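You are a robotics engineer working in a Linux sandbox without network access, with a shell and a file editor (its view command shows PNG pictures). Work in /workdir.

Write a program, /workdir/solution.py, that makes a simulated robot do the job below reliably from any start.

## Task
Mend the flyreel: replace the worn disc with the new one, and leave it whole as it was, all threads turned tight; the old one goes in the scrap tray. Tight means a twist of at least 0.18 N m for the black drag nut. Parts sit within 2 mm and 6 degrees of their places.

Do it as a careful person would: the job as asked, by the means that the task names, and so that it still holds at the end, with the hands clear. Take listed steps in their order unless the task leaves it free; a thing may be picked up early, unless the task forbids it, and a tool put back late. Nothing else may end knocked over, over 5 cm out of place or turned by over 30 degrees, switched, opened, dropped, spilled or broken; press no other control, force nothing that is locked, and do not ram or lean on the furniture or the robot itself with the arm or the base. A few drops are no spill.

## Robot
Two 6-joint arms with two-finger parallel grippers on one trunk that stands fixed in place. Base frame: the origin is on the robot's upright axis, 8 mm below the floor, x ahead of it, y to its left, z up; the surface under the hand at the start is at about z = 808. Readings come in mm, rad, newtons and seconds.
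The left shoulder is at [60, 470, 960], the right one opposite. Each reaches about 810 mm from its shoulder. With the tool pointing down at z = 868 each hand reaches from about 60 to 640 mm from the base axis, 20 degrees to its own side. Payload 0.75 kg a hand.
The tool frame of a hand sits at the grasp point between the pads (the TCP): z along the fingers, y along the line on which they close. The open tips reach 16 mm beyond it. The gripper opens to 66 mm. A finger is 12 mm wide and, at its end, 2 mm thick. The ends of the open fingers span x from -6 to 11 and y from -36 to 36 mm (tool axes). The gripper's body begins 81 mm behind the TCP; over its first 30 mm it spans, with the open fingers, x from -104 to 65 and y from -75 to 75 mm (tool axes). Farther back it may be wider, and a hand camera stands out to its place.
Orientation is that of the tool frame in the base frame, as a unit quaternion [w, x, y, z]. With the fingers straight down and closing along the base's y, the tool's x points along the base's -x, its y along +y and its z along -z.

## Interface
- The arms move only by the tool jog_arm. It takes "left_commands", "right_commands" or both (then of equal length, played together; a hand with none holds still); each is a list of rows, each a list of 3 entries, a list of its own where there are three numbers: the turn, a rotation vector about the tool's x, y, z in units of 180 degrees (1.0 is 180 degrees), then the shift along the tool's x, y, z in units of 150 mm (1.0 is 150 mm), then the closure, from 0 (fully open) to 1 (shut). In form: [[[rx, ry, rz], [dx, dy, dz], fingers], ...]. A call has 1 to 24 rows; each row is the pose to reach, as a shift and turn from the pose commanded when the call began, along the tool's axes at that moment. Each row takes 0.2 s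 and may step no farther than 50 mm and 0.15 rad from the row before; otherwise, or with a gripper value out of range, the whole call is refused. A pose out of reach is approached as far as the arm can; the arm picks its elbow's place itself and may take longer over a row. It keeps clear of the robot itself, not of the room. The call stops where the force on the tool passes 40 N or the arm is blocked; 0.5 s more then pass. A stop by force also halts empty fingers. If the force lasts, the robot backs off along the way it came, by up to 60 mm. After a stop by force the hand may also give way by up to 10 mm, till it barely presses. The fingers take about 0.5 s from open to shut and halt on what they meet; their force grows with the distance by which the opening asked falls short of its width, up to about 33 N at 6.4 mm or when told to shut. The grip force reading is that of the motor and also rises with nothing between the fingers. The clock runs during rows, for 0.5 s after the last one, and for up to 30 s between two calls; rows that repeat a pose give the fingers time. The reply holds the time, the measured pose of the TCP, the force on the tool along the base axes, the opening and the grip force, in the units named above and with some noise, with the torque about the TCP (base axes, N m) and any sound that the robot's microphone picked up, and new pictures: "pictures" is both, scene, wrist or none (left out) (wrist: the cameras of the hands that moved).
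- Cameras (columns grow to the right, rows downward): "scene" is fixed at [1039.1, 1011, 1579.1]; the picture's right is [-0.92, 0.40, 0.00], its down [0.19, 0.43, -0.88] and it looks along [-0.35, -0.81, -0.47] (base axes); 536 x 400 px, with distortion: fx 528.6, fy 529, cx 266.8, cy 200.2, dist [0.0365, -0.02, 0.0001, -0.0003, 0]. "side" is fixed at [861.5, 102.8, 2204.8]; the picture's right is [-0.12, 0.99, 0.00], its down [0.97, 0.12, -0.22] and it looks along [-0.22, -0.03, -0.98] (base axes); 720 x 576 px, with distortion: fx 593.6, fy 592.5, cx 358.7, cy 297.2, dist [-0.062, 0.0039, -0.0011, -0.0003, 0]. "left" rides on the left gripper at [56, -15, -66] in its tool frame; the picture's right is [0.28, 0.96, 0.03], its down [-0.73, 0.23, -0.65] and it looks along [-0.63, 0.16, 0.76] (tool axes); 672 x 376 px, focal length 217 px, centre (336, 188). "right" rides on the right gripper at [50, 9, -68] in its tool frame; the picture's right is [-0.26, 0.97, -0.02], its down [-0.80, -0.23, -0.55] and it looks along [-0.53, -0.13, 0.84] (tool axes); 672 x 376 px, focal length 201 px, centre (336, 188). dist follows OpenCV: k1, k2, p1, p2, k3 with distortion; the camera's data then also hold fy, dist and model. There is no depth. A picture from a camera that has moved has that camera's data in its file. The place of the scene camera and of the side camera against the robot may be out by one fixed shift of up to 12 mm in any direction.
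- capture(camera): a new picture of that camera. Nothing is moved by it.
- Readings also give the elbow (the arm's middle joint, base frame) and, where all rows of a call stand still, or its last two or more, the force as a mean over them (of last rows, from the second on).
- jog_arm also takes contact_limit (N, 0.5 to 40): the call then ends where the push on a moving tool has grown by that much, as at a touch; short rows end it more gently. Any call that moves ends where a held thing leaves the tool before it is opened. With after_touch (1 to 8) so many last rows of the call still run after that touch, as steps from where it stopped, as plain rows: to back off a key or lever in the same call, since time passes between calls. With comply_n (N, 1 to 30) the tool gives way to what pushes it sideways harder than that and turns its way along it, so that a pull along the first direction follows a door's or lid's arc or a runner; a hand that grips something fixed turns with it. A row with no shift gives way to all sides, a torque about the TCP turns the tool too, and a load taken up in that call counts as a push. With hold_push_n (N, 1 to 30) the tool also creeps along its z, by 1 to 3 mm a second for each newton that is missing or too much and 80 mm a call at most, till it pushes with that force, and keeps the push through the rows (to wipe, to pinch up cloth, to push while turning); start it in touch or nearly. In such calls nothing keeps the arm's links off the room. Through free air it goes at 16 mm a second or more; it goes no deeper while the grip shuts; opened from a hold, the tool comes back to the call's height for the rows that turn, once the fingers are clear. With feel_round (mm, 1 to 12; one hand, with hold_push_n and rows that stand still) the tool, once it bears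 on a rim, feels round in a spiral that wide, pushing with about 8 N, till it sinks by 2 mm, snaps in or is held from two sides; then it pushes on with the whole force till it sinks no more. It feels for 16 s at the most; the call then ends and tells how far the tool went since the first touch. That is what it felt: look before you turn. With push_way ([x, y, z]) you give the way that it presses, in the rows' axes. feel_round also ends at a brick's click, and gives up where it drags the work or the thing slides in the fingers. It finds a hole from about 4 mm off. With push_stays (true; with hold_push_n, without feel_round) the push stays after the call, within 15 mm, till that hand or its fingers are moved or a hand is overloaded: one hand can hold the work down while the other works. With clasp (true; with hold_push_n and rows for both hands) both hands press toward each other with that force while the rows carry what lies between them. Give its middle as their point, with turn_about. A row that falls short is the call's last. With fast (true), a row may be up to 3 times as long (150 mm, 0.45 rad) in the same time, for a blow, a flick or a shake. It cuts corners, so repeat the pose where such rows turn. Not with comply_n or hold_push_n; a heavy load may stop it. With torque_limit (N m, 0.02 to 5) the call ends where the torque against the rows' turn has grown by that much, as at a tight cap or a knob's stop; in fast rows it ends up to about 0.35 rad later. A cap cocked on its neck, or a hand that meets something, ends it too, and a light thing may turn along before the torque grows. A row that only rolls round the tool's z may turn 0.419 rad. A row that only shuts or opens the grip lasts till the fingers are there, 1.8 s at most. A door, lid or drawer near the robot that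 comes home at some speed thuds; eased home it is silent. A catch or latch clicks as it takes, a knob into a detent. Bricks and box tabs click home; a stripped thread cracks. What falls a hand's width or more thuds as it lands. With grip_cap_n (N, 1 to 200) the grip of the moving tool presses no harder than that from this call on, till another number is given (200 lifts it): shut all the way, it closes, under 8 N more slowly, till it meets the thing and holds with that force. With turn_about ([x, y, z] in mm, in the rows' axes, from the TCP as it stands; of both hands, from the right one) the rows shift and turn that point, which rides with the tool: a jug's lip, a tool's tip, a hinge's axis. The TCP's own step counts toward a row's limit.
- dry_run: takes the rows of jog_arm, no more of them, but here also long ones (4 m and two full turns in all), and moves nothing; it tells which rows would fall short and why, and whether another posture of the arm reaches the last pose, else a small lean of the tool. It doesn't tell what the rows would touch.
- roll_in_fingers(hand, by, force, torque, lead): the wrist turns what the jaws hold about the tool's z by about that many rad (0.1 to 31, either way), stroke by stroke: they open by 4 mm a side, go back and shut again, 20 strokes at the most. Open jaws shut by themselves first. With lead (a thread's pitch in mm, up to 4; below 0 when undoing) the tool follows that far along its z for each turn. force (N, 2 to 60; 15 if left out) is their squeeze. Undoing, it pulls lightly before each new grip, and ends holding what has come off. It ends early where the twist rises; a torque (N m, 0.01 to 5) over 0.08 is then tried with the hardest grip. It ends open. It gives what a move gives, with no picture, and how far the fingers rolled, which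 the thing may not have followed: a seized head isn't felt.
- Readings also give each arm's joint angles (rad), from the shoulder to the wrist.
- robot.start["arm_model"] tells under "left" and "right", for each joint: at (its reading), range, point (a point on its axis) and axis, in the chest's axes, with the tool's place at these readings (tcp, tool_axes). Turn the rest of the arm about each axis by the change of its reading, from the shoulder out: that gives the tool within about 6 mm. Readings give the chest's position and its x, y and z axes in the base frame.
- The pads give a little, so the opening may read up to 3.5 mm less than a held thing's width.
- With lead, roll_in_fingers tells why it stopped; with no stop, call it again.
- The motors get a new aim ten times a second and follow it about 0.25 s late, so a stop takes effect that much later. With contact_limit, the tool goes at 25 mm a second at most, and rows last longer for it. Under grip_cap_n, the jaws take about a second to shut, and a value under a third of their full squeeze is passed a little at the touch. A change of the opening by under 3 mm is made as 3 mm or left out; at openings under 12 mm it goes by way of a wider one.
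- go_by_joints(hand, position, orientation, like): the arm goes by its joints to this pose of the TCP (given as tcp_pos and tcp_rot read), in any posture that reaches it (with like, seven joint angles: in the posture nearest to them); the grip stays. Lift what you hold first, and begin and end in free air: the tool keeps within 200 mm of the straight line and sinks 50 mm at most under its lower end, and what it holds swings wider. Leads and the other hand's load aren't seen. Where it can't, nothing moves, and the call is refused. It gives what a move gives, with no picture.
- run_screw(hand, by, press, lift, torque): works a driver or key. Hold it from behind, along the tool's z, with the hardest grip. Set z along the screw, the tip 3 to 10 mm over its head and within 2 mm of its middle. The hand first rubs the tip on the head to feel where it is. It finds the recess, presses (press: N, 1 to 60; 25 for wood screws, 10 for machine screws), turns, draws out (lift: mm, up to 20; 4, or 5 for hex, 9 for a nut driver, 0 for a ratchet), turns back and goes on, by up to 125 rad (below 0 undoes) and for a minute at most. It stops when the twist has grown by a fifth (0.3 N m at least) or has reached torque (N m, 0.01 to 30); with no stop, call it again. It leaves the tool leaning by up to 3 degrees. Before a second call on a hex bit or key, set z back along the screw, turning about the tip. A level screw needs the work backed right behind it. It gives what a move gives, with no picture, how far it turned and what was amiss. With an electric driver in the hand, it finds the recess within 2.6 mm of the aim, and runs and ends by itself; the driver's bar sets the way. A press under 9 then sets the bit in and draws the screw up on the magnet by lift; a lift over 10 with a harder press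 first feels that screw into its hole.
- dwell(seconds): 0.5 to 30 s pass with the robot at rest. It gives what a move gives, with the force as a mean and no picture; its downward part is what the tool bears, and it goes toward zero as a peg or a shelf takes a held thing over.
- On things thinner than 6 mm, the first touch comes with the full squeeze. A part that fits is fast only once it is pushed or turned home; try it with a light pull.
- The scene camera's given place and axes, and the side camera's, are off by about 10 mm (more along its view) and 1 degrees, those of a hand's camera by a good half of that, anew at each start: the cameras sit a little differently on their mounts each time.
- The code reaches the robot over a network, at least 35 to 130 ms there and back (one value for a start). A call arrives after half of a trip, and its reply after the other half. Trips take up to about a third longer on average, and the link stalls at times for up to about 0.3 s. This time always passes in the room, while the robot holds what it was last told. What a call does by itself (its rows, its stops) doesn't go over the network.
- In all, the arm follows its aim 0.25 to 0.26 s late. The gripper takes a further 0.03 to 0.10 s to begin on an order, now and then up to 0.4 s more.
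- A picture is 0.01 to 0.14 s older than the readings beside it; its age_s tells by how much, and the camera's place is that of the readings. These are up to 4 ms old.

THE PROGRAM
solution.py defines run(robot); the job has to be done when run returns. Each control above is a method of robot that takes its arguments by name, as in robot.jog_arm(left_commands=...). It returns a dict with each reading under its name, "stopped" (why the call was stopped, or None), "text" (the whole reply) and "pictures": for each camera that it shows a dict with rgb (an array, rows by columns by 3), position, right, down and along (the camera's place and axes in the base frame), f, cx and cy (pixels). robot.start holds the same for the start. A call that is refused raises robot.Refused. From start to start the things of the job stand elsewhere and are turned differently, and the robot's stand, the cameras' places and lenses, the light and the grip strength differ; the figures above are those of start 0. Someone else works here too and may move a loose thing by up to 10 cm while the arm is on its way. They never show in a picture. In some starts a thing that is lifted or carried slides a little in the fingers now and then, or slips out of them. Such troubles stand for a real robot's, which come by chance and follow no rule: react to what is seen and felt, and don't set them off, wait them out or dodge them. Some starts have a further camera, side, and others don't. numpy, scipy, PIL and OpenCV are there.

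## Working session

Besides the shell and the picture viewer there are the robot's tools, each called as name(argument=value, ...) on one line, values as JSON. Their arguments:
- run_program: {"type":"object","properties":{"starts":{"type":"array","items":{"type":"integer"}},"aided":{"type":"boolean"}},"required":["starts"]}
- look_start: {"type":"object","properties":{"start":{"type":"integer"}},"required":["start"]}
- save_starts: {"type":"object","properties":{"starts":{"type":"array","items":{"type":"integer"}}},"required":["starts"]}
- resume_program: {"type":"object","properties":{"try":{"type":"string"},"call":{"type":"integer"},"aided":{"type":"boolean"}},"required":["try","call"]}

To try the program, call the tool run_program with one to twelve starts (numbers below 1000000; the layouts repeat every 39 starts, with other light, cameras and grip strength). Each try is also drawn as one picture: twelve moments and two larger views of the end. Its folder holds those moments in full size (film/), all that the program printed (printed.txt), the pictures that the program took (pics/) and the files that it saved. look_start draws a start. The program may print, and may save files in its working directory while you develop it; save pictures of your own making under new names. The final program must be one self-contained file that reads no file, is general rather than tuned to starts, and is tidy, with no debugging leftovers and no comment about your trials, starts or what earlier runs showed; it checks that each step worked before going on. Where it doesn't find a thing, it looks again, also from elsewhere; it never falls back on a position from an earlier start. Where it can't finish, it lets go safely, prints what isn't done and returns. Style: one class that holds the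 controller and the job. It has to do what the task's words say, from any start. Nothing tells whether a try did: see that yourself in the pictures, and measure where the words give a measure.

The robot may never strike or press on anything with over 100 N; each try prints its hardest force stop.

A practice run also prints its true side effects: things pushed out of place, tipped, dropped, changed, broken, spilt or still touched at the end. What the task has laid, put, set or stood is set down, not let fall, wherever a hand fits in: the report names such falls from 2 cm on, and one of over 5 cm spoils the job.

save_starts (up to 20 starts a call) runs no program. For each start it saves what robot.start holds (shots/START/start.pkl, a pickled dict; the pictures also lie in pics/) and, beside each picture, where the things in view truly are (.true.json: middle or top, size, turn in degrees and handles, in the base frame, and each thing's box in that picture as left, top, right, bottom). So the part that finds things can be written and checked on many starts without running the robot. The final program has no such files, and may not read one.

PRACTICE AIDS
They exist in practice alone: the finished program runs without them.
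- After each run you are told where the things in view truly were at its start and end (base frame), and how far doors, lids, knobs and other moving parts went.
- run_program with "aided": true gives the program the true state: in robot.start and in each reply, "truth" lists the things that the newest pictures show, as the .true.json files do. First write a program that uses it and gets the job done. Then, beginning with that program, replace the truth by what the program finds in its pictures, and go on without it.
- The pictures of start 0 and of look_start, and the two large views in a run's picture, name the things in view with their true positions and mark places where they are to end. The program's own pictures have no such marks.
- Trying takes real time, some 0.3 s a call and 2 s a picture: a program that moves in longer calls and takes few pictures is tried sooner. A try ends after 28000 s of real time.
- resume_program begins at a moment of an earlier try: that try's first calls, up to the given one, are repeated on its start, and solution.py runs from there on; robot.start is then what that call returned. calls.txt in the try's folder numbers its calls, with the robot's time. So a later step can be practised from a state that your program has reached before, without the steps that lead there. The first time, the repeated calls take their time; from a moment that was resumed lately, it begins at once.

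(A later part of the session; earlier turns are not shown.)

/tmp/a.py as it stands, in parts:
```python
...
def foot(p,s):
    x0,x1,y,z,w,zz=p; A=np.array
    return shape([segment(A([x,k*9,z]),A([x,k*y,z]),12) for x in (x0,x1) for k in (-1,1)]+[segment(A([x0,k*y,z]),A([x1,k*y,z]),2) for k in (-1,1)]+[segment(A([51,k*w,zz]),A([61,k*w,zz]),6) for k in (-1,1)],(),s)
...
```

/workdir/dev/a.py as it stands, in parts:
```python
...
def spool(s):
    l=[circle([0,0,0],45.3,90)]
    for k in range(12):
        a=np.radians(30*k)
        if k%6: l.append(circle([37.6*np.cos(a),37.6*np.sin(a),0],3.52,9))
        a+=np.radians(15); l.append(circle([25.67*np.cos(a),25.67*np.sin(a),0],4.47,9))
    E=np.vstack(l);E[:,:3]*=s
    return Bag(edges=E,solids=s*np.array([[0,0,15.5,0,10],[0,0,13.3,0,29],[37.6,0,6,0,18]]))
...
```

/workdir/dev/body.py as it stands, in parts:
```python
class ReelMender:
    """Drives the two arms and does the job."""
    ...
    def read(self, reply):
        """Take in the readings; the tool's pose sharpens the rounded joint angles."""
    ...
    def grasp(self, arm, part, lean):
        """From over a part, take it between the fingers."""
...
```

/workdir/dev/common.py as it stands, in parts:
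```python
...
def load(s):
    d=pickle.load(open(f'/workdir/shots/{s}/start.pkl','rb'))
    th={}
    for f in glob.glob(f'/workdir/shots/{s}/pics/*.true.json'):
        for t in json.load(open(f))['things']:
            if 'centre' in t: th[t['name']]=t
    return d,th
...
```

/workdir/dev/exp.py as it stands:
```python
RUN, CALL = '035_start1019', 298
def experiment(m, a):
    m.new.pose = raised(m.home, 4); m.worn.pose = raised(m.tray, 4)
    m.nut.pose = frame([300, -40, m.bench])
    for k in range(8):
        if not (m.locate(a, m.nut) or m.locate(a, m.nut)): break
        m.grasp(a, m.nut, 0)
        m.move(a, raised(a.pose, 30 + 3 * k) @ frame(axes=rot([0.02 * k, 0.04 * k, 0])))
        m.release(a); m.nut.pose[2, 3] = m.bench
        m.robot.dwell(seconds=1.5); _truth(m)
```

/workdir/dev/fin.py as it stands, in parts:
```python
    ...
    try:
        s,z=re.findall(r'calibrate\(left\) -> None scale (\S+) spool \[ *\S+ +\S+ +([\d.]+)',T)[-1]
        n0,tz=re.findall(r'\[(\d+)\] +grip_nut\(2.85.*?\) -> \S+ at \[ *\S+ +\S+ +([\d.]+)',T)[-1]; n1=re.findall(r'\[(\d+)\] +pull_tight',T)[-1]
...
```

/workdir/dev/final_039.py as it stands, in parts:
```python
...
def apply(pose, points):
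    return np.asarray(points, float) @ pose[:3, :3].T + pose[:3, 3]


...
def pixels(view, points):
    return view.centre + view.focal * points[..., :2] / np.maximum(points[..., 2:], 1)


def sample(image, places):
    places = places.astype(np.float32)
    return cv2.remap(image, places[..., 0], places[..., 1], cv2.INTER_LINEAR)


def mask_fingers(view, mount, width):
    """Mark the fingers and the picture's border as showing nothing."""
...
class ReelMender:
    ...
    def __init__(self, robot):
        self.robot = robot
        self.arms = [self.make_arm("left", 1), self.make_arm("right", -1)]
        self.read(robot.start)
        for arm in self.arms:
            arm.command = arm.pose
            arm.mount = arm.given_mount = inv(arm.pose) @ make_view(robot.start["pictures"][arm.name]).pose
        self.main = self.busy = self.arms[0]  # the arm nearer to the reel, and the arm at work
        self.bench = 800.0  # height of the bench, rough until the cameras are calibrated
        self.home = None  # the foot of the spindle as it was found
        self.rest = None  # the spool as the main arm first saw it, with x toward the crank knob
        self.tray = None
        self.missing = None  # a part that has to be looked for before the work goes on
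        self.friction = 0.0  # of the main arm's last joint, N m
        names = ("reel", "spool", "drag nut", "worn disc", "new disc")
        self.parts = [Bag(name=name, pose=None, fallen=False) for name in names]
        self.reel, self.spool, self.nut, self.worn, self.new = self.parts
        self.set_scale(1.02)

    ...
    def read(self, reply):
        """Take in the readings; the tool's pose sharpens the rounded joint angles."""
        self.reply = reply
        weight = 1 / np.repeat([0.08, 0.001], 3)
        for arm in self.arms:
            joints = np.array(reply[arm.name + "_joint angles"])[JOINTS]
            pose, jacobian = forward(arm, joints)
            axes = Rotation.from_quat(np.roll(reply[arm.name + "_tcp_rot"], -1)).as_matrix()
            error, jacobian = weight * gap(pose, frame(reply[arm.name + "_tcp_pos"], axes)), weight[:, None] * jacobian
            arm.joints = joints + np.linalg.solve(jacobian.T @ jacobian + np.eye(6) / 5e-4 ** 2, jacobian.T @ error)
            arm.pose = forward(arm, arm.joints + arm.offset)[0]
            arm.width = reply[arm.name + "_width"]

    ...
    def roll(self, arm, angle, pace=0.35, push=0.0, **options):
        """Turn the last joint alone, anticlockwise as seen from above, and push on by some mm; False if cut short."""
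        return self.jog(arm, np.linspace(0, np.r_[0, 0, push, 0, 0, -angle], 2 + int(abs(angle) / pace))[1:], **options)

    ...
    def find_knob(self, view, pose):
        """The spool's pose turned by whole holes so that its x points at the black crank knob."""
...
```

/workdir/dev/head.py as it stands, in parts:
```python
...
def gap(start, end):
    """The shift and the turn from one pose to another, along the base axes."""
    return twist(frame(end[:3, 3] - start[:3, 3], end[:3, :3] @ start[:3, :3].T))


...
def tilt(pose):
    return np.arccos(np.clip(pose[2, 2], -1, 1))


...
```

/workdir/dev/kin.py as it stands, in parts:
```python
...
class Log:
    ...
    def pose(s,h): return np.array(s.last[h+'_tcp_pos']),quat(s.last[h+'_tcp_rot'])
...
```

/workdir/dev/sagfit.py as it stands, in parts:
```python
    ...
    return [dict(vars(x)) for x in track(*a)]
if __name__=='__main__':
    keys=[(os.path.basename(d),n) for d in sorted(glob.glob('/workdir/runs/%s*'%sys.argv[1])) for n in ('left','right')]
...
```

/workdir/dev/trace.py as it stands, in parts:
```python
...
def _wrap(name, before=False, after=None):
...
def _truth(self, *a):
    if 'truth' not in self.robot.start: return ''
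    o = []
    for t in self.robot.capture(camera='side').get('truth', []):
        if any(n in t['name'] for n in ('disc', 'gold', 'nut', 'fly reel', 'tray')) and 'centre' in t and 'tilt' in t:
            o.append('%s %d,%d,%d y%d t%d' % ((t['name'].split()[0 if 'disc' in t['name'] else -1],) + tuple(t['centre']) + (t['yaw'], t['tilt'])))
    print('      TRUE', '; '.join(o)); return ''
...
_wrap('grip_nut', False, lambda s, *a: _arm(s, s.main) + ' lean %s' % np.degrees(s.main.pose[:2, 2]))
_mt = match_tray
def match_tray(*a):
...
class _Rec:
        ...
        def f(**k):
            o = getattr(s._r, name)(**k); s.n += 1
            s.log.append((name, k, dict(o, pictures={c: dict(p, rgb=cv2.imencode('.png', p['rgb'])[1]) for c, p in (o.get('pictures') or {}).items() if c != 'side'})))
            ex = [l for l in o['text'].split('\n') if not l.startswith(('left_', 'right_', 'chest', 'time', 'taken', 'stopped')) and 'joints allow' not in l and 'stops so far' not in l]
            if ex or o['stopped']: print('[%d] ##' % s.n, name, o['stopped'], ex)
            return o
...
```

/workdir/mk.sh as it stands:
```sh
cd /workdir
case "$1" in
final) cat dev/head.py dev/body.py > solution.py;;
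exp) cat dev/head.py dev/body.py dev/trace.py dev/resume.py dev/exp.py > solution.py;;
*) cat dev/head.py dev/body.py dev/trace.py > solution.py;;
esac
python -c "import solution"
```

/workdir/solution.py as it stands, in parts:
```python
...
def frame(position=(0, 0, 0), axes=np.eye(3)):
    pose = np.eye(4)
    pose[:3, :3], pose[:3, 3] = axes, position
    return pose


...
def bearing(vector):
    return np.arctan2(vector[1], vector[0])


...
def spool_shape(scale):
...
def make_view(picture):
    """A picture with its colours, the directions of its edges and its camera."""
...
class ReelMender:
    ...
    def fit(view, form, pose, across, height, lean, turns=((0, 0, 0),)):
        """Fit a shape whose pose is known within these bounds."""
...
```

```bash
cd /workdir && python - <<'E'
p='dev/trace.py'; s=open(p).read()
if "_wrap('measure'" not in s:
    s=s.replace("_mt = match_tray","""_straight = [0]
def _meas(f):
    def g(self, view, part, *a):
        r = f(self, view, part, *a)
        if _straight[0] and part is self.spool:
            e = gap(self.spool.pose, self.rest)
            print('[%d] ERR %s xy %.2f %.2f yaw %.1f tilt %.1f tcp %s w %.1f' % (self.robot.n, r, e[0], e[1], np.degrees(e[5]), np.degrees(tilt(self.spool.pose)), view.arm.pose[:3, 3], view.arm.width)); _truth(self)
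        return r
    return g
ReelMender.measure = _meas(ReelMender.measure)
def _str(f):
    def g(self):
        _straight[0] = 1
        try: return f(self)
        finally: _straight[0] = 0
    return g
ReelMender.set_straight = _str(ReelMender.set_straight)
_mt = match_tray""")
    open(p,'w').write(s)
E
sh mk.sh
```

```text
(no output)
```

run_program(starts=[4022], aided=true)

```text
start 4022: the program ran to its end; ended at 543 s after 483 calls; force stops 0; side effects: none; picture: runs/040_start4022/film.png
truly, at the start (base frame, mm): new disc middle [338.0, -295.0, 800.0], turned -115.0 degrees; gold fly spool middle [404.0, -47.0, 830.0], turned 4.0 degrees; black drag nut middle [404.0, -47.0, 857.0], turned 72.0 degrees; scrap tray top [390.0, 108.0, 796.0], turned -84.0 degrees; scrap tray middle [390.0, 108.0, 803.0], turned -84.0 degrees; fly reel frame middle [411.0, -47.0, 827.0], turned -176.0 degrees; pliers middle [578.0, 57.0, 799.0], turned -68.0 degrees; reel clicker button middle [675.0, -77.0, 1011.0], slid to -0.0 (shut 0.0, open 12.0); sponge middle [598.0, -94.0, 809.0]; star reel clamp middle [758.0, 19.0, 900.0], turned to 0.0 degrees (shut 0.0, open 90.0)
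truly, at the end (base frame, mm): gold fly spool middle [404.0, -48.0, 830.0], turned 3.0 degrees; black drag nut middle [404.0, -48.0, 855.0], turned 154.0 degrees; worn disc middle [389.0, 110.0, 804.0], turned -167.0 degrees; scrap tray top [390.0, 108.0, 796.0], turned -84.0 degrees; marker pen middle [516.0, -452.0, 801.0], turned -68.0 degrees; scrap tray middle [390.0, 108.0, 803.0], turned -84.0 degrees
truly, parts that move: reel clicker button slides from 0 (shut) to 12 (open) mm: -0 at the start, -0 to -0 on the way, -0 at the end; star reel clamp turns from 0 (shut) to 90 (open) degrees: 0 at the start, 0 to 0 on the way, 0 at the end; reel spool turns from 0 (shut) to 360 (open) degrees: 0 at the start, 0 to 0 on the way, 0 at the end; wing reel clamp turns from 0 (shut) to 90 (open) degrees: 0 at the start, 0 to 0 on the way, 0 at the end; drive motor slides from 0 (shut) to 30 (open) mm: 0 at the start, 0 to 0 on the way, 0 at the end; power switch turns from 0 (shut) to 48 (open) degrees: -0 at the start, -0 to -0 on the way, -0 at the end
```

```bash
cd /workdir && awk '/set_straight/{p=1} p' runs/040_start4022/out.txt | grep -v "fit()" | cut -c1-170 | tail -70; cat runs/040_start4022/printed.txt; for r in runs/038*; do echo $r; awk '/set_straight\(\)/{n++} n>=3' $r/out.txt | grep -c "grasp(.*->"; done
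```

```text
[393]   gauge_nut(.) -> 49.58 
[397]  grip_nut(2.85) -> 49.58 at [407.4 -42.7 868.7] w 25.7 F [-6.1, -7.4, 7.0] lean [0.2 0.3]
[398]  pull_tight() -> 0.00 
[402]    sight_reel(.) -> None [2.2 1.8 0. ] tcp 866.3 tilt 0.4
[402]   gauge_nut(.) -> 48.98 
[406]  grip_nut(2.85) -> 48.98 at [407.7 -42.2 871.7] w 25.9 F [5.2, 5.8, 14.3] lean [0.1 0. ]
[408]   nudge(-0.10, 0) -> 0.00 
[409]   nudge(-0.15, 0) -> 0.03 
[410]   nudge(-0.23, 0) -> 0.03 
[411]   nudge(-0.26, 0) -> 0.01 
[412]   nudge(-0.29, 0) -> 0.02 
[413]   nudge(-0.27, 0) -> 0.03 
[414]   nudge(-0.26, 0) -> 0.04 
[415]   nudge(-0.25, 0) -> 0.07 
[416]   nudge(-0.21, 0) -> 0.07 
[417]   nudge(-0.21, 0) -> 0.06 
[418]   nudge(-0.23, 0) -> 0.03 
[419]   nudge(-0.26, 0) -> -0.01 
[420]   nudge(-0.30, 0) -> -0.02 
[420]  pull_tight() -> 0.07 
[424]    sight_reel(.) -> None [2.  2.4 0.1] tcp 867.9 tilt 0.4
[424]   gauge_nut(.) -> 48.00 
[427]  grip_nut(2.85) -> 48.00 at [408.3 -42.5 867.4] w 25.8 F [8.8, 8.2, 12.7] lean [0.3 0.4]
[428]   nudge(-0.10, 0) -> 0.02 
[429]   nudge(-0.15, 0) -> 0.00 
[430]   nudge(-0.23, 0) -> 0.02 
[431]   nudge(-0.27, 0) -> 0.03 
[432]   nudge(-0.26, 0) -> 0.03 
[433]   nudge(-0.26, 0) -> 0.02 
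[434]   nudge(-0.27, 0) -> 0.03 
[435]   nudge(-0.26, 0) -> 0.01 
[436]   nudge(-0.29, 0) -> 0.01 
[437]   nudge(-0.29, 0) -> 0.06 
[438]   nudge(-0.23, 0) -> 0.05 
[439]   nudge(-0.24, 0) -> 0.24 
[440]   nudge(-0.06, 3.00) -> 0.29 
[440]  pull_tight() -> 0.27 
[447]   sight_reel(.) -> None [ 1.9  1.7 -0.1] tcp 901.7 tilt 0.3
[447]  gauge_nut(.) -> 47.80 
The drag nut is tight: 0.27 N m.
      TRUE new 406,-46,810 y-99 t0; spool 406,-46,830 y1 t0; nut 406,-46,855 y152 t0; worn 389,110,804 y-167 t0; frame 413,-46,827 y-178 t0; tray 390,108,803 y-84 t0
[447] tighten() -> None 
[448 522s] set_straight()
[448 522s]  locate(right, spool)
[450] ERR True xy -1.54 -1.15 yaw 2.6 tilt 0.1 tcp [407.6 -42.6 903.8] w 65.8
      TRUE new 406,-46,810 y-99 t0; spool 406,-46,830 y1 t0; nut 406,-46,855 y152 t0; worn 389,110,804 y-167 t0; frame 413,-46,827 y-178 t0; tray 390,108,803 y-84 t0
[451 523s]  grasp(right, spool, 0.00)
[454] ERR True xy -1.69 -1.10 yaw 2.5 tilt 0.2 tcp [407.9 -43.  874. ] w 44.8
      TRUE new 406,-46,810 y-99 t0; spool 406,-46,830 y1 t0; nut 406,-46,855 y152 t0; worn 389,110,804 y-167 t0; frame 413,-46,827 y-178 t0; tray 390,108,803 y-84 t0
[459] ERR True xy -1.45 -1.23 yaw 2.4 tilt 0.1 tcp [408.3 -41.7 853.3] w 30.1
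      TRUE new 406,-46,810 y-99 t0; spool 406,-46,830 y1 t0; nut 406,-46,855 y152 t0; worn 389,110,804 y-167 t0; frame 413,-46,827 y-178 t0; tray 390,108,803 y-84 t0
[460]  grasp(right, spool, 0.00) -> None w 30.1 in hand [ 0.2 -0.2 46.1]
[462] ERR True xy -1.72 -0.56 yaw 0.7 tilt 0.1 tcp [408.7 -42.2 853.1] w 30.1
      TRUE new 406,-47,810 y-98 t0; spool 406,-47,830 y3 t0; nut 406,-46,855 y154 t0; worn 389,110,804 y-167 t0; frame 413,-46,827 y-176 t0; tray 390,108,803 y-84 t0
[465] ERR True xy -1.78 -0.40 yaw 0.7 tilt 0.2 tcp [408.6 -42.4 853.1] w 30.1
      TRUE new 406,-47,810 y-98 t0; spool 406,-47,830 y3 t0; nut 406,-47,855 y154 t0; worn 389,110,804 y-167 t0; frame 413,-46,827 y-176 t0; tray 390,108,803 y-84 t0
[468] ERR True xy -1.70 -0.23 yaw 0.6 tilt 0.2 tcp [408.7 -42.5 853.1] w 30.1
      TRUE new 406,-47,810 y-97 t0; spool 406,-47,830 y3 t0; nut 406,-47,855 y154 t0; worn 389,110,804 y-167 t0; frame 413,-46,827 y-176 t0; tray 390,108,803 y-84 t0
[471] ERR True xy -0.06 0.89 yaw 0.4 tilt 0.2 tcp [406.9 -43.7 853. ] w 30.1
      TRUE new 404,-48,810 y-97 t0; spool 404,-48,830 y3 t0; nut 404,-48,855 y154 t0; worn 389,110,804 y-167 t0; frame 411,-47,827 y-176 t0; tray 390,108,803 y-84 t0
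[475 535s]  locate(right, spool)
[479] ERR True xy -0.11 0.67 yaw 0.7 tilt 0.2 tcp [405.  -44.5 902.3] w 66.0
      TRUE new 404,-48,810 y-97 t0; spool 404,-48,830 y3 t0; nut 404,-48,855 y154 t0; worn 389,110,804 y-167 t0; frame 411,-47,827 y-176 t0; tray 390,108,803 y-84 t0
      TRUE new 404,-48,810 y-97 t0; spool 404,-48,830 y3 t0; nut 404,-48,855 y154 t0; worn 389,110,804 y-167 t0; frame 411,-47,827 y-176 t0; tray 390,108,803 y-84 t0
[480] set_straight() -> None 
The reel is mended.
[481 539s] empty_hand()
      TRUE new 404,-48,810 y-97 t0; spool 404,-48,830 y3 t0; nut 404,-48,855 y154 t0; worn 389,110,804 y-167 t0; frame 411,-47,827 y-176 t0; tray 390,108,803 y-84 t0
[481] empty_hand() -> None 
real 604.7804703712463 cpu 14.53568449
runs/038_start3016
0
runs/038_start3017
0
runs/038_start3018
0
runs/038_start3023
0
runs/038_start3031
0
runs/038_start3037
0
```

```bash
cd /workdir && cat dev/resume.py | head -60; cat dev/exp.py | head -40; ls runs/039_start4022/pics | tail -30
```

```text
# ======== resume harness: replays the log's first calls through get_bearings, then goes live
class _Replay:
    def __init__(s, log, Refused): s.log = log; s.start = {k: v for k, v in log[0][2].items() if k != 'truth'}; s.n = 0; s.Refused = Refused
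    def __getattr__(s, name):
        def f(**k):
            while True:
                s.n += 1
                n, kk, r = s.log[s.n]
                if n == name and kk.get('camera') != 'side': break
                if name != 'capture' and kk.get('camera') != 'side':
                    s.n -= 1; return next(x[2] for x in s.log[s.n::-1] if x[0] != 'capture')
            return dict(r, pictures={c: dict(p, rgb=cv2.imdecode(p['rgb'], 1)) for c, p in r['pictures'].items()})
        return f
def run(robot):
    out = _sys.stdout; _sys.stdout = open('/dev/null', 'w')
    log = _pickle.load(open('/workdir/runs/%s/log.pkl' % RUN, 'rb'))
    m = ReelMender(_Replay(log, robot.Refused)); m.get_bearings()
    _sys.stdout = open('out.txt', 'w', buffering=1); m.robot = robot = _Rec(robot); robot.log = log[:CALL + 1]; robot.n = CALL
    m.read(next(x[2] for x in log[CALL::-1] if x[0] != 'capture'))
    for a in m.arms:
        a.closure = next(x[1][a.name + '_commands'][-1][2] for x in log[CALL::-1] if a.name + '_commands' in x[1])
    m.busy = m.main
    try: experiment(m, m.main)
    except Exception: _tb.print_exc(file=_sys.stdout); print('CRASH', file=out)
    finally: _pickle.dump(robot.log, open('log.pkl', 'wb'))
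def say(m, a, t=''): print(t, a.pose[:3, 3], 'q6 %.2f w %.1f' % (m.wrist(a), a.width), 'F', m.reply[a.name + '_ft_force'], 'Tz', m.reply[a.name + '_ft_torque'][2])
RUN, CALL = '035_start1019', 298
def experiment(m, a):
    m.new.pose = raised(m.home, 4); m.worn.pose = raised(m.tray, 4)
    m.nut.pose = frame([300, -40, m.bench])
    for k in range(8):
        if not (m.locate(a, m.nut) or m.locate(a, m.nut)): break
        m.grasp(a, m.nut, 0)
        m.move(a, raised(a.pose, 30 + 3 * k) @ frame(axes=rot([0.02 * k, 0.04 * k, 0])))
        m.release(a); m.nut.pose[2, 3] = m.bench
        m.robot.dwell(seconds=1.5); _truth(m)
533_right.json
533_right.png
540_right.json
540_right.png
543_right.json
543_right.png
547_right.json
547_right.png
549_right.json
549_right.png
551_right.json
551_right.png
553_right.json
553_right.png
555_right.json
555_right.png
563_right.json
563_right.png
567_right.json
567_right.png
571_right.json
571_right.png
573_right.json
573_right.png
575_right.json
575_right.png
577_right.json
577_right.png
579_right.json
579_right.png
```

```bash
cd /workdir && python - <<'E'
import json,glob,numpy as np,re
np.set_printoptions(suppress=True,precision=2,linewidth=200)
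import solution as S, cv2
fs=sorted(glob.glob('runs/039_start4022/pics/*_right.json'),key=lambda f:int(re.findall(r'(\d+)_right',f)[0]))
print(json.load(open(fs[-1])).keys())
form=S.spool_shape(1.02)
pose=None
for f in fs[-31:]:
    d=json.load(open(f))
    d=d.get('camera',d)
    try:
        pic=dict(d,rgb=cv2.imread(f[:-4]+'png')[:,:,::-1].copy())
        v=S.make_view(pic)
    except Exception as e:
        print(d,e);break
    if pose is None: pose=S.frame([406,-46,808])
    r=S.ReelMender.fit(v,form,pose,12,8,0.05,np.outer(np.radians([-10,-5,0,5,10,15]),S.UP))
    pose=r.pose
    print(f[-14:-5],v.pose[:3,3],'| spool',pose[:3,3],'yaw %.1f'%np.degrees(S.bearing(pose[:,0])),'%.2f'%r.share)
E
```

```text
dict_keys(['position', 'right', 'down', 'along', 'f', 'cx', 'cy', 'age_s'])Traceback (most recent call last):
  File "/workdir/solution.py", line 1267, in g
    try: r = f(*a, **k) if static else f(self, *a, **k)
             ~^^^^^^^^^
  File "/workdir/solution.py", line 614, in fit
    expected = inv(view.pose) @ pose
                   ^^^^^^^^^
AttributeError: 'types.SimpleNamespace' object has no attribute 'pose'

During handling of the above exception, another exception occurred:

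Traceback (most recent call last):
  File "<stdin>", line 17, in <module>
  File "/workdir/solution.py", line 1269, in g
    if not getattr(e, 'told', 0): print('[%d]' % self.robot.n, head, '!!!', repr(e)); e.told = 1; _truth(self)
                                                 ^^^^^^^^^^
AttributeError: 'types.SimpleNamespace' object has no attribute 'robot'
```

```bash
cd /workdir && cat > dev/s1.py <<'E'
import json,glob,numpy as np,re,sys
sys.path.insert(0,'/workdir/dev')
np.set_printoptions(suppress=True,precision=2,linewidth=200)
import final_039 as S, cv2
fs=sorted(glob.glob('runs/039_start4022/pics/*_right.json'),key=lambda f:int(re.findall(r'(\d+)_right',f)[0]))
form=S.spool_shape(1.02)
pose=None
for f in fs[-31:]:
    d=json.load(open(f))
    pic=dict(d,rgb=cv2.imread(f[:-4]+'png')[:,:,::-1].copy())
    v=S.make_view(pic)
    if pose is None: pose=S.frame([406,-46,808]); r=S.ReelMender.fit(v,form,pose,30,12,0.1,np.outer(np.radians([-10,-5,0,5,10,15]),S.UP)); pose=r.pose
    r=S.ReelMender.fit(v,form,pose,6,8,0.05)
    pose=r.pose
    print(f[-14:-5],v.pose[:3,3],'| spool',pose[:3,3],'yaw %.1f'%np.degrees(S.bearing(pose[:,0])),'%.2f'%r.share)
E
python dev/s1.py
```

```text
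441_right [452.7 -35.6 930.6] | spool [411.9 -50.7 808.9] yaw -6.2 0.73
466_right [453.8 -35.3 932.4] | spool [412.15 -50.59 809.09] yaw -6.5 0.74
491_right [364.4 -71.6 968.8] | spool [403.17 -54.69 809.  ] yaw -7.0 0.95
493_right [366.1 -71.1 968.2] | spool [403.18 -54.71 809.02] yaw -7.0 0.95
496_right [365.5 -71.1 938.6] | spool [403.3  -54.1  809.22] yaw -6.9 0.80
500_right [365.4 -71.4 918.3] | spool [403.31 -53.42 808.95] yaw -6.8 0.59
502_right [369.7 -77.6 918.6] | spool [404.98 -56.36 808.89] yaw -3.1 0.56
504_right [369.9 -77.5 918.6] | spool [404.93 -56.09 808.9 ] yaw -3.1 0.61
506_right [370.  -77.5 918.7] | spool [404.94 -56.05 809.03] yaw -3.2 0.61
508_right [370.8 -78.2 918.7] | spool [405.07 -56.36 809.07] yaw -3.1 0.60
516_right [364.8 -71.5 968.1] | spool [404.35 -57.46 808.8 ] yaw -3.2 0.97
520_right [366.4 -73.4 937.7] | spool [404.45 -56.71 809.04] yaw -3.0 0.78
525_right [365.7 -74.1 916.8] | spool [404.29 -55.75 809.27] yaw -3.4 0.57
527_right [367.5 -77.4 916.9] | spool [404.77 -57.28 809.02] yaw -2.0 0.59
529_right [367.9 -77.5 917. ] | spool [404.69 -56.95 809.1 ] yaw -2.0 0.58
531_right [368.6 -78.2 917.2] | spool [404.52 -57.   809.28] yaw -2.2 0.58
533_right [369.4 -78.8 917.4] | spool [404.64 -57.11 809.41] yaw -2.3 0.59
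540_right [364.3 -71.4 967. ] | spool [404.28 -58.1  808.94] yaw -2.7 0.96
543_right [365.9 -74.1 938.5] | spool [404.39 -57.35 808.67] yaw -2.6 0.81
547_right [365.8 -75.  916.6] | spool [404.47 -56.6  808.82] yaw -2.5 0.57
549_right [367.1 -76.9 916.8] | spool [404.91 -56.91 808.93] yaw -1.9 0.57
551_right [366.9 -77.4 917. ] | spool [404.56 -57.27 809.09] yaw -1.8 0.54
553_right [367.5 -77.8 916.9] | spool [404.77 -57.37 809.02] yaw -2.0 0.57
555_right [368.  -78.1 917.2] | spool [404.56 -57.11 809.16] yaw -2.0 0.55
563_right [364.7 -72.2 967.4] | spool [404.36 -57.9  808.97] yaw -2.8 0.95
567_right [366.2 -73.2 938.6] | spool [404.51 -57.1  808.94] yaw -2.7 0.80
571_right [366.2 -74.  918.9] | spool [404.22 -56.76 808.96] yaw -2.6 0.61
573_right [367.6 -76.5 919.1] | spool [404.48 -57.17 809.13] yaw -2.0 0.58
575_right [368.4 -76.7 919.1] | spool [404.84 -57.05 809.16] yaw -2.3 0.57
577_right [368.3 -77.1 919.2] | spool [404.4  -57.32 809.18] yaw -2.3 0.57
579_right [369.  -77.  919.3] | spool [404.81 -56.83 809.2 ] yaw -2.4 0.56
```

```bash
cd /workdir && python - <<'E'
import cv2,numpy as np,glob,re
fs=sorted(glob.glob('runs/039_start4022/pics/*_right.png'),key=lambda f:int(re.findall(r'(\d+)_right',f)[0]))
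print([f[-13:-10] for f in fs[:20]])
ims=[cv2.resize(cv2.imread(f)[20:300,150:520],None,fx=2,fy=2,interpolation=cv2.INTER_CUBIC) for f in (fs[10],'runs/039_start4022/pics/563_right.png')]
cv2.imwrite('dev/v_4022.png',np.hstack(ims))
E
```

```text
['000', '013', '017', '019', '022', '024', '027', '029', '032', '034', '058', '062', '066', '068', '070', '083', '094', '105', '114', '130']
```

View /workdir/dev/v_4022.png

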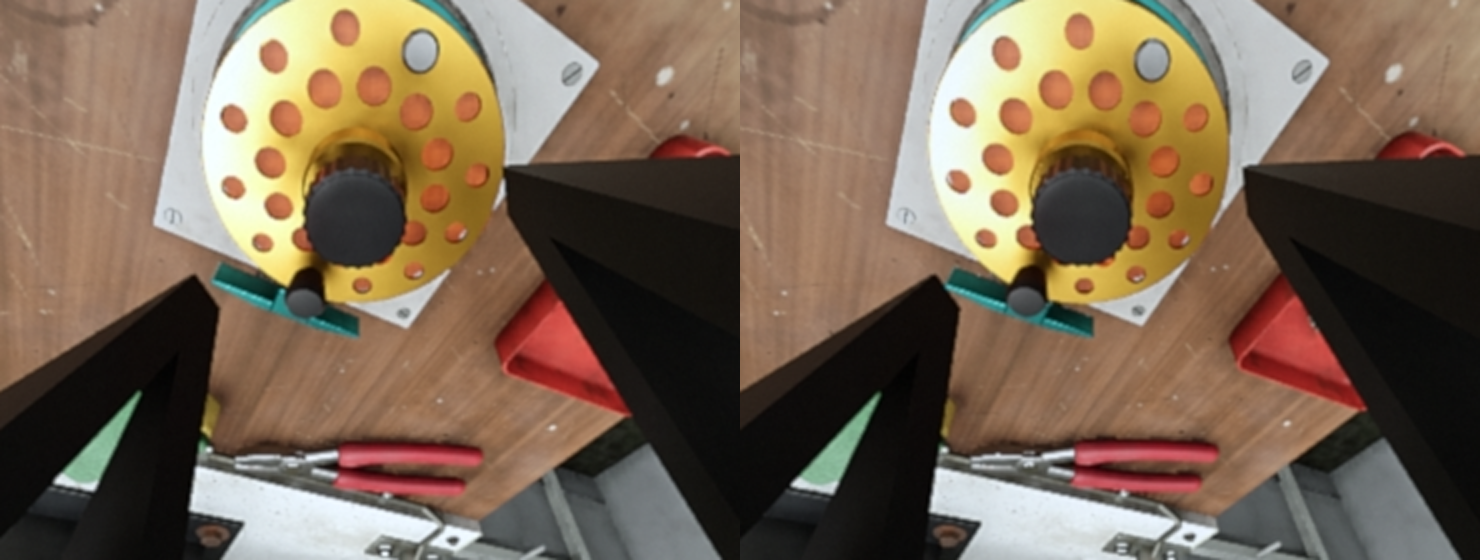

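```bash
cd /workdir && cat > dev/s1.py <<'E'
import json,glob,numpy as np,re,sys
sys.path.insert(0,'/workdir/dev')
np.set_printoptions(suppress=True,precision=1,linewidth=200)
import final_039 as S, cv2
num=lambda f:int(re.findall(r'(\d+)_right',f)[0])
fs=sorted(glob.glob('runs/039_start4022/pics/*_right.json'),key=num)
form=S.spool_shape(1.02)
for f in fs:
    if not (num(f)==58 or 255<num(f)<495): continue
    d=json.load(open(f))
    pic=dict(d,rgb=cv2.imread(f[:-4]+'png')[:,:,::-1].copy())
    v=S.make_view(pic)
    pose=S.frame([406,-50,809]); r=S.ReelMender.fit(v,form,pose,12,5,0.05,np.outer(np.radians([-10,-5,0,5,10,15]),S.UP)); pose=r.pose
    if r.share>0.5: print(f[-14:-5],v.pose[:3,3],'| spool',pose[:3,3],'yaw %.1f'%np.degrees(S.bearing(pose[:,0])),'%.2f'%r.share)
E
python dev/s1.py; for r in runs/038* runs/035*; do echo $r $(grep -m1 "TRUE" $r/out.txt | grep -o "\(spool\|frame\) [^;]*") '|' $(grep -B1 "^.[0-9]* [0-9]*s. tighten" $r/out.txt | head -1 | grep -o "\(spool\|frame\) [^;]*") $(awk '/s\] tighten/{exit} /TRUE/{l=$0} END{print l}' $r/out.txt | grep -o "\(spool\|frame\) [^;]*") '|' $(grep -A1 "is tight" $r/out.txt | grep -o "\(spool\|frame\) [^;]*") '|' $(grep TRUE $r/out.txt | tail -1 | grep -o "\(spool\|frame\) [^;]*"); done | sed 's/ t0//g; s/spool/s/g; s/frame [0-9,-]*/f/g; s/,8[0-9][0-9] / /g'
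```

```text
058_right [364.8 -72.2 966.5] | spool [402.7 -56.6 809.1] yaw 1.1 0.94
329_right [365.1 -72.8 968.2] | spool [401.4 -57.1 808.9] yaw -0.2 0.93
331_right [364.1 -73.  969. ] | spool [402.  -57.3 808.8] yaw -0.2 0.95
333_right [364.5 -72.3 967.6] | spool [401.8 -57.  809.3] yaw -0.2 0.95
350_right [364.6 -73.8 954.3] | spool [402.  -56.7 808.7] yaw -0.1 0.67
367_right [366.7 -70.1 987.2] | spool [402.5 -55.6 808.9] yaw -3.5 0.94
370_right [365.9 -73.  965.9] | spool [402.9 -55.2 808.5] yaw -3.4 0.94
383_right [453.3 -36.1 934.5] | spool [412.  -51.5 809.2] yaw -3.3 0.74
394_right [453.1 -35.5 935.7] | spool [412.1 -51.4 808.9] yaw -3.5 0.73
404_right [454.  -35.5 934. ] | spool [412.6 -50.6 809. ] yaw -4.8 0.74
414_right [453.4 -36.  933.7] | spool [412.4 -50.9 808.8] yaw -5.6 0.75
423_right [453.6 -34.6 935. ] | spool [412.  -51.3 809.4] yaw -5.5 0.74
432_right [453.  -35.8 931.2] | spool [411.9 -51.  809. ] yaw -5.7 0.73
441_right [452.7 -35.6 930.6] | spool [411.9 -50.7 808.8] yaw -6.2 0.73
466_right [453.8 -35.3 932.4] | spool [412.1 -50.5 809. ] yaw -6.5 0.75
491_right [364.4 -71.6 968.8] | spool [403.2 -54.7 809. ] yaw -7.0 0.95
493_right [366.1 -71.1 968.2] | spool [403.2 -54.7 809. ] yaw -7.0 0.96
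runs/038_start3016 s 466,-88 y-7 f y173 | s 466,-88 y-8 f y173 | s 467,-88 y-9 f y172 | s 466,-89 y-7 f y174
runs/038_start3017 s 427,-11 y14 f y-166 | s 428,-10 y8 f y-170 | s 428,-10 y8 f y-168 | s 427,-10 y9 f y-167
runs/038_start3018 s 394,-38 y0 f y179 | s 394,-40 y0 f y-179 | s 394,-37 y-3 f y177 | s 394,-39 y-1 f y180
runs/038_start3023 s 405,-104 y-3 f y177 | s 405,-105 y-4 f y178 | s 407,-104 y-7 f y176 | s 405,-105 y-5 f y177
runs/038_start3031 s 429,-137 y-5 f y174 | s 429,-138 y-5 f y176 | s 431,-136 y-9 f y173 | s 430,-138 y-6 f y175
runs/038_start3037 s 424,-25 y6 f y-175 | s 424,-25 y4 f y-173 | s 424,-25 y2 f y-176 | s 424,-26 y4 f y-174
runs/035_start1001 s 385,17 y-2 f y177 | s 385,17 y-1 f y177 | s 385,17 y-2 f y176 | s 385,17 y-2 f y176
runs/035_start1004 s 411,78 y5 f y-175 | s 410,77 y8 f y-174 | s 410,78 y7 f y-175 | s 410,78 y7 f y-175
runs/035_start1007 s 410,-56 y4 f y-176 | s 412,-56 y5 f y-176 | s 411,-56 y3 f y-177 | s 411,-56 y3 f y-177
runs/035_start1010 s 433,-31 y7 f y-173 | s 433,-32 y7 f y-172 | s 433,-30 y4 f y-175 | s 433,-30 y4 f y-175
runs/035_start1013 s 417,-10 y-4 f y176 | s 417,-11 y-6 f y176 | s 418,-8 y-9 f y173 | s 418,-8 y-9 f y173
runs/035_start1016 s 475,91 y2 f y-178 | s 476,89 y3 f y-177 | s 477,92 y-1 f y-180 | s 477,92 y-1 f y-180
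runs/035_start1019 s 404,-49 y5 f y-175 | s 403,-47 y3 f y-176 | s 405,-45 y0 f y-178 | s 405,-45 y0 f y-178
runs/035_start1022 s 448,-121 y-6 f y173 | s 447,-121 y-8 f y174 | s 448,-120 y-10 f y173 | s 448,-120 y-10 f y173
runs/035_start1025 s 429,-17 y4 f y-176 | s 431,-18 y3 f y-175 | s 431,-17 y2 f y-177 | s 431,-17 y2 f y-177
runs/035_start1028 s 427,-11 y12 f y-168 | s 428,-10 y12 f y-169 | s 428,-10 y7 f y-174 | s 428,-10 y7 f y-174
runs/035_start1038 s 429,10 y9 f y-171 | s 428,10 y10 f y-172 | s 430,10 y9 f y-173 | s 430,10 y9 f y-173
runs/035_start36 s 483,111 y5 f y-176 | s 481,112 y5 f y-177 | s 482,111 y4 f y-178 | s 482,111 y4 f y-178
```

```bash
cd /workdir && sed -n 136,236p solution.py; cat > dev/s2.py <<'E'
import pickle,glob,numpy as np,sys,cv2
sys.path.insert(0,'/workdir/dev')
np.set_printoptions(suppress=True,precision=1,linewidth=200)
import final_039 as S
log=pickle.load(open('runs/040_start4022/log.pkl','rb'))
fits=pickle.load(open('runs/040_start4022/fits.pkl','rb'))
for n,k,r in log:
    if n=='capture' and k['camera']=='right' and 'truth' in r:
        for t in r['truth']:
            if 'frame' in t['name']: print(t); raise SystemExit
E
python dev/s2.py
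```

```text
# ---------------------------------------------------------------- shapes

def circle(radius, z, count, x=0.0, y=0.0):
    """Points of a level circle, each with its tangent."""
    angle = (np.arange(count) + 0.5) * 2 * np.pi / count
    cos, sin = np.cos(angle), np.sin(angle)
    return np.c_[x + radius * cos, y + radius * sin, np.full(count, z), -sin, cos, np.zeros(count)]


def segment(start, end, count):
    """Points of a straight edge, each with its tangent."""
    way = end - start
    return np.c_[start + way * (np.arange(count)[:, None] + 0.5) / count, np.tile(way / norm(way), (count, 1))]


def shape(curves, solids=(), scale=1.0, knurled=False):
    """Edges, and the upright cylinders (x, y, radius, bottom, top) that may hide them.

    Of the knurled black nut only a rough outline shows, against a lighter and warmer ground.
    """
    edges = np.vstack(curves)
    edges[:, :3] *= scale
    return Bag(edges=edges, solids=scale * np.array(solids, float), knurled=knurled)


def spool_shape(scale):
    curves = [circle(45.3, 27.7, 90), circle(5.6, 46, 14, 37.6)]
    for k in range(24):
        ring, hole = (25.67, 4.5) if k % 2 else (37.6, 3.55)
        if k % 12:
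            curves.append(circle(hole, 27.7, 9, ring * np.cos(k * np.pi / 12), ring * np.sin(k * np.pi / 12)))
    return shape(curves, [(0, 0, 15.5, 27.7, 38.9), (0, 0, 13.3, 38.9, 58), (37.6, 0, 5.5, 27.7, 46)], scale)


def disc_shape(scale, cork=4.5):
    curves = [circle(30.9, cork, 50), circle(16.1, cork, 50), circle(9.55, 16, 36), circle(4.1, 16, 14)]
    return shape(curves, [(0, 0, 9.7, 0, 16)], scale)


def worn_shape(scale):
    return disc_shape(scale, 3.5)


def nut_shape(scale):
    return shape([circle(12.92, 17.5, 70), circle(12.72, 6.3, 50)], [(0, 0, 12.6, 6.3, 17.5)], scale, True)


def housing_shape(scale):
    return shape([circle(49.1, 11, 100), circle(47.1, 11, 60), circle(2.07, 57.2, 12)], (), scale)


def finger_shape():
    curves = []
    for side in (-1, 1):
        near, far, outer = np.array([[7.9, 33, 15], [-1.4, 33, 15], [7.9, 35.6, 15]]) * [1, side, 1]
        curves += [segment(near, far, 12), segment(far, far + [-9.6, side * 2.45, -30], 24),
                   segment(outer, outer + [5.7, side * 9.6, -25], 24)]
    return shape(curves)


# ---------------------------------------------------------------- pictures

def edge_grain(lab):
    """The direction along the edge at each pixel, its angle doubled; short where there is no edge."""
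    soft = cv2.GaussianBlur(lab, (0, 0), 0.8)
    across, down = cv2.Sobel(soft, cv2.CV_32F, 1, 0) / 8, cv2.Sobel(soft, cv2.CV_32F, 0, 1) / 8
    grain = np.dstack([(down ** 2 - across ** 2).sum(2), -2 * (across * down).sum(2)])
    return grain / (norm(grain, axis=2, keepdims=True) + 9)


def make_view(picture):
    """A picture with its colours, the directions of its edges and its camera."""
    lab = cv2.cvtColor(picture["rgb"].astype(np.float32) / 255, cv2.COLOR_RGB2Lab)
    return Bag(rgb=picture["rgb"], lab=cv2.GaussianBlur(lab, (0, 0), 0.6),
               grain=edge_grain(lab), clear=np.ones(lab.shape[:2], np.float32),
               focal=picture["f"], centre=np.array([picture["cx"], picture["cy"]]) - 0.5,
               pose=frame(picture["position"], square_axes([picture[k] for k in ("right", "down", "along")])))


def pixels(view, points):
    return view.centre + view.focal * points[..., :2] / np.maximum(points[..., 2:], 1)


def sample(image, places):
    places = places.astype(np.float32)
    return cv2.remap(image, places[..., 0], places[..., 1], cv2.INTER_LINEAR)


def mask_fingers(view, mount, width):
    """Mark the fingers and the picture's border as showing nothing."""
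    hull = np.array([[-2, 0, 16], [8.5, 0, 16], [-2, 3.5, 16], [8.5, 3.5, 16], [-27, 5, -60], [26, 3, -60],
                     [-27, 48, -60], [26, 48, -60], [27, 75, -50], [0, 75, -80]]) + [0, width / 2, 0]
    for side in (-1, 1):
        corners = pixels(view, apply(inv(mount), hull * [1, side, 1])).clip(-9000, 9000)
        cv2.fillConvexPoly(view.clear, cv2.convexHull(corners.round().astype(np.int32)), 0)
    view.clear = cv2.erode(view.clear, np.ones((7, 7)), borderType=cv2.BORDER_CONSTANT, borderValue=0)
    view.grain *= view.clear[..., None]


def facing(pose, form):
    """The edges of a shape, posed in the camera's frame, that it does not hide itself."""
{'name': 'fly reel frame', 'centre': [411.0, -47.0, 827.0], 'size': [115.0, 100.0, 58.0], 'yaw': -176.0, 'tilt': 0, 'foot_top_z': [798.0, 856.0]}
```

```bash
cd /workdir && cat > dev/s2.py <<'E'
# collect views of the spool on the reel, in the spool's frame, with the true turn of the frame against it
import pickle,glob,numpy as np,sys,cv2
sys.path.insert(0,'/workdir/dev')
from multiprocessing import Pool
import final_039 as S
from numpy.linalg import inv,norm
def job(d):
    cv2.setNumThreads(1)
    log=pickle.load(open(d+'/log.pkl','rb')); fits=pickle.load(open(d+'/fits.pkl','rb'))
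    import re
    scale=float(re.findall(r'None scale (\S+)',open(d+'/out.txt').read())[-1])
    form=S.spool_shape(scale); out=[]; done=set()
    for n,name,args,pose,share,caller in fits:
        if name!='spool' or n in done or share<0.8: continue
        done.add(n)
        kind,k,r=log[n]
        if kind!='capture' or k['camera']=='side': continue
        T={t['name']:t for t in r.get('truth',[])}
        if 'gold fly spool' not in T: continue
        s=T['gold fly spool']; f=T.get('fly reel frame')
        if f is None:
            for j in sorted(range(max(n-4,0),min(n+5,len(log))),key=lambda j:abs(j-n)):
                f=f or next((t for t in log[j][2].get('truth',[]) if t['name']=='fly reel frame'),None)
        if f is None or norm(np.subtract(s['centre'],f['centre'])[:2])>12: continue
        p=r['pictures'][k['camera']]; v=S.make_view(dict(p,rgb=cv2.imdecode(p['rgb'],1)))
        from scipy.spatial.transform import Rotation
        rr=next(x[2] for x in log[n::-1] if k['camera']+'_tcp_pos' in x[2])
        tcp=S.frame(rr[k['camera']+'_tcp_pos'],Rotation.from_quat(np.roll(rr[k['camera']+'_tcp_rot'],-1)).as_matrix())
        S.mask_fingers(v,inv(tcp)@v.pose,rr[k['camera']+'_width'])
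        g=S.ReelMender.fit(v,form,pose,21,9,0.1,np.outer(np.radians([-5,0,5]),S.UP)); g=S.ReelMender.fit(v,form,g.pose,3,5,0.1)
        if g.share<0.75: continue
        pose=S.ReelMender.find_knob(S.Bag(scale=scale),v,g.pose)
        out.append(dict(run=d[5:],n=n,caller=caller,png=p['rgb'],clear=v.clear>0,focal=v.focal,centre=v.centre,cam=v.pose,spool=pose,scale=scale,true=(f['yaw']+180-s['yaw']+180)%360-180,size=f['size']))
    return out
if __name__=='__main__':
    ds=sorted(glob.glob('runs/03[458]*')+glob.glob('runs/040*'))
    with Pool(6) as P: R=sum(P.map(job,ds),[])
    pickle.dump(R,open('dev/foot.pkl','wb')); print(len(ds),len(R),sum(r['caller']=='calibrate' for r in R))
E
OMP_NUM_THREADS=1 OPENBLAS_NUM_THREADS=1 python dev/s2.py
cat > dev/s3.py <<'E'
import pickle,numpy as np,sys,cv2
sys.path.insert(0,'/workdir/dev')
import final_039 as S
from numpy.linalg import inv
R=[r for r in pickle.load(open('dev/foot.pkl','rb')) if r['caller']=='calibrate']
xs=np.arange(45,75,.5); ys=np.arange(-40,40,.5); zs=np.arange(-12,12,2.)
G=np.stack(np.meshgrid(xs,ys,zs,indexing='ij'),-1).transpose(2,0,1,3).reshape(-1,len(ys),3)
A=[]
for r in R:
    rgb=cv2.imdecode(r['png'],1); v=S.Bag(focal=r['focal'],centre=r['centre'])
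    px=S.pixels(v,S.apply(inv(r['cam'])@r['spool'],G*r['scale']))
    A.append(S.sample(rgb,px))
M=np.mean(A,0).astype(np.uint8).reshape(len(zs),len(xs),len(ys),3)
tiles=[cv2.putText(cv2.resize(m[:,:,::-1],None,fx=3,fy=3),'z%d'%z,(4,16),0,.6,(255,255,255),2) for m,z in zip(M,zs)]
cv2.imwrite('dev/v_foot.png',np.vstack([np.hstack(tiles[i:i+3]) for i in range(0,12,3)]))
E
python dev/s3.py
```

```text
31 1274 369
```

View /workdir/dev/v_foot.png

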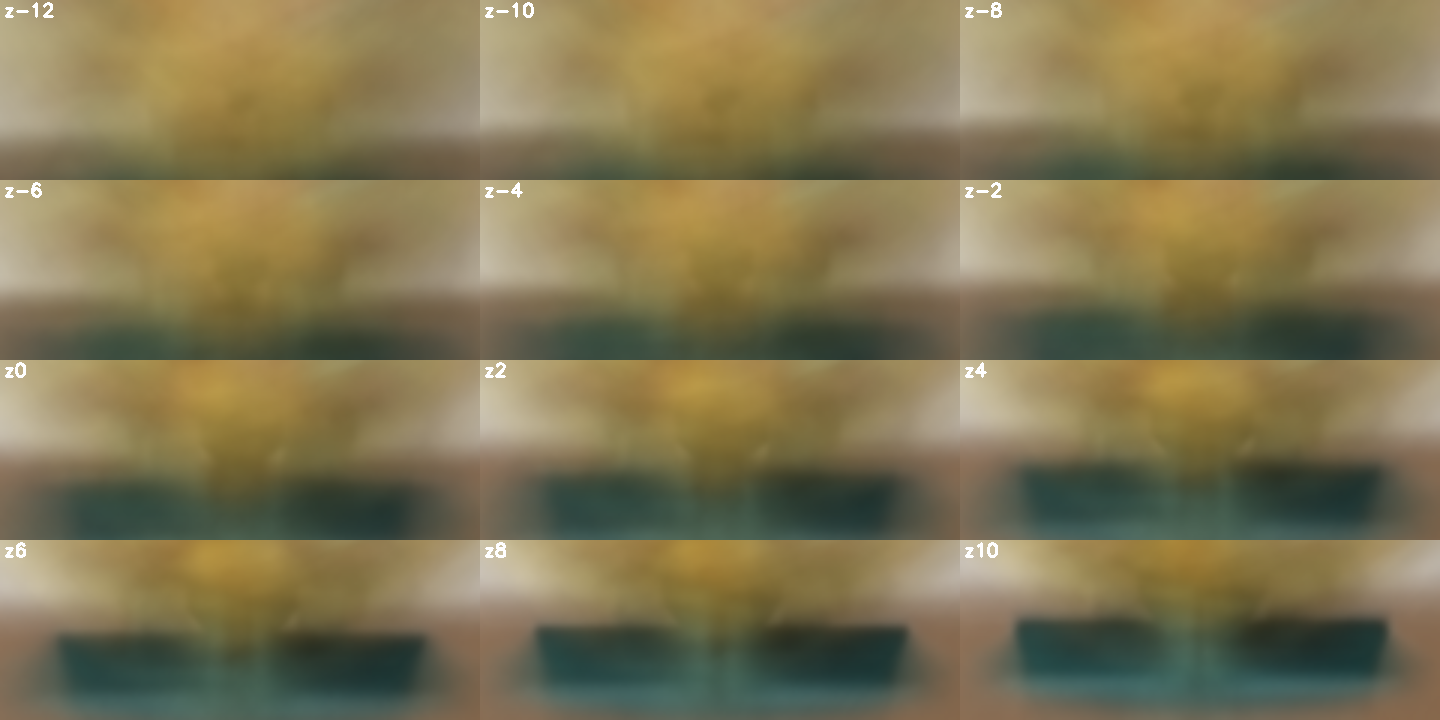

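```bash
cd /workdir && sed -i 's/zs=np.arange(-12,12,2.)/zs=np.arange(8,32,2.)/' dev/s3.py && cat >> dev/s3.py <<'E'
L=np.array([cv2.cvtColor(m.astype(np.float32)/255,cv2.COLOR_RGB2Lab) for m in np.mean(A,0).reshape(len(zs),len(xs),len(ys),3)])
for z,l in zip(zs,L):
    band=(abs(ys)>14)&(abs(ys)<28); a=l[:,band,1].mean(1); d=np.diff(a)
    row=(xs>60)&(xs<63); b=l[row,:,1].mean(0); e=np.diff(b)
    print(z,'x edges %.1f (%.1f) %.1f (%.1f)'%(xs[d.argmin()]+.25,d.min(),xs[d.argmax()]+.25,d.max()),'y edges %.1f (%.1f) %.1f (%.1f)'%(ys[e.argmin()]+.25,e.min(),ys[e.argmax()]+.25,e.max()))
E
python dev/s3.py
```

```text
8.0 x edges 59.8 (-1.5) 73.8 (1.8) y edges -30.8 (-2.2) 31.2 (2.0)
10.0 x edges 58.8 (-1.6) 71.8 (2.0) y edges -31.2 (-2.6) 31.2 (2.4)
12.0 x edges 57.2 (-1.5) 69.8 (2.1) y edges -31.2 (-2.7) 30.8 (2.4)
14.0 x edges 55.8 (-1.3) 68.2 (2.3) y edges -31.2 (-2.8) 30.8 (2.5)
16.0 x edges 54.2 (-1.2) 66.8 (2.7) y edges -31.2 (-3.0) 30.8 (2.8)
18.0 x edges 60.8 (-1.5) 64.8 (3.3) y edges -31.2 (-3.3) 31.2 (3.3)
20.0 x edges 59.2 (-1.6) 63.2 (3.9) y edges -31.2 (-3.1) 31.2 (3.0)
22.0 x edges 57.8 (-1.2) 61.8 (4.1) y edges -30.2 (-1.1) 30.8 (1.3)
24.0 x edges 55.8 (-1.0) 60.2 (3.8) y edges -15.8 (-0.6) 5.2 (0.6)
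26.0 x edges 46.2 (-0.9) 59.2 (3.3) y edges -18.8 (-0.4) 15.2 (0.4)
28.0 x edges 45.2 (-0.8) 57.8 (2.6) y edges -11.8 (-0.2) 16.8 (0.3)
30.0 x edges 50.8 (-0.7) 55.8 (1.9) y edges 29.2 (-0.2) -24.2 (0.2)
```

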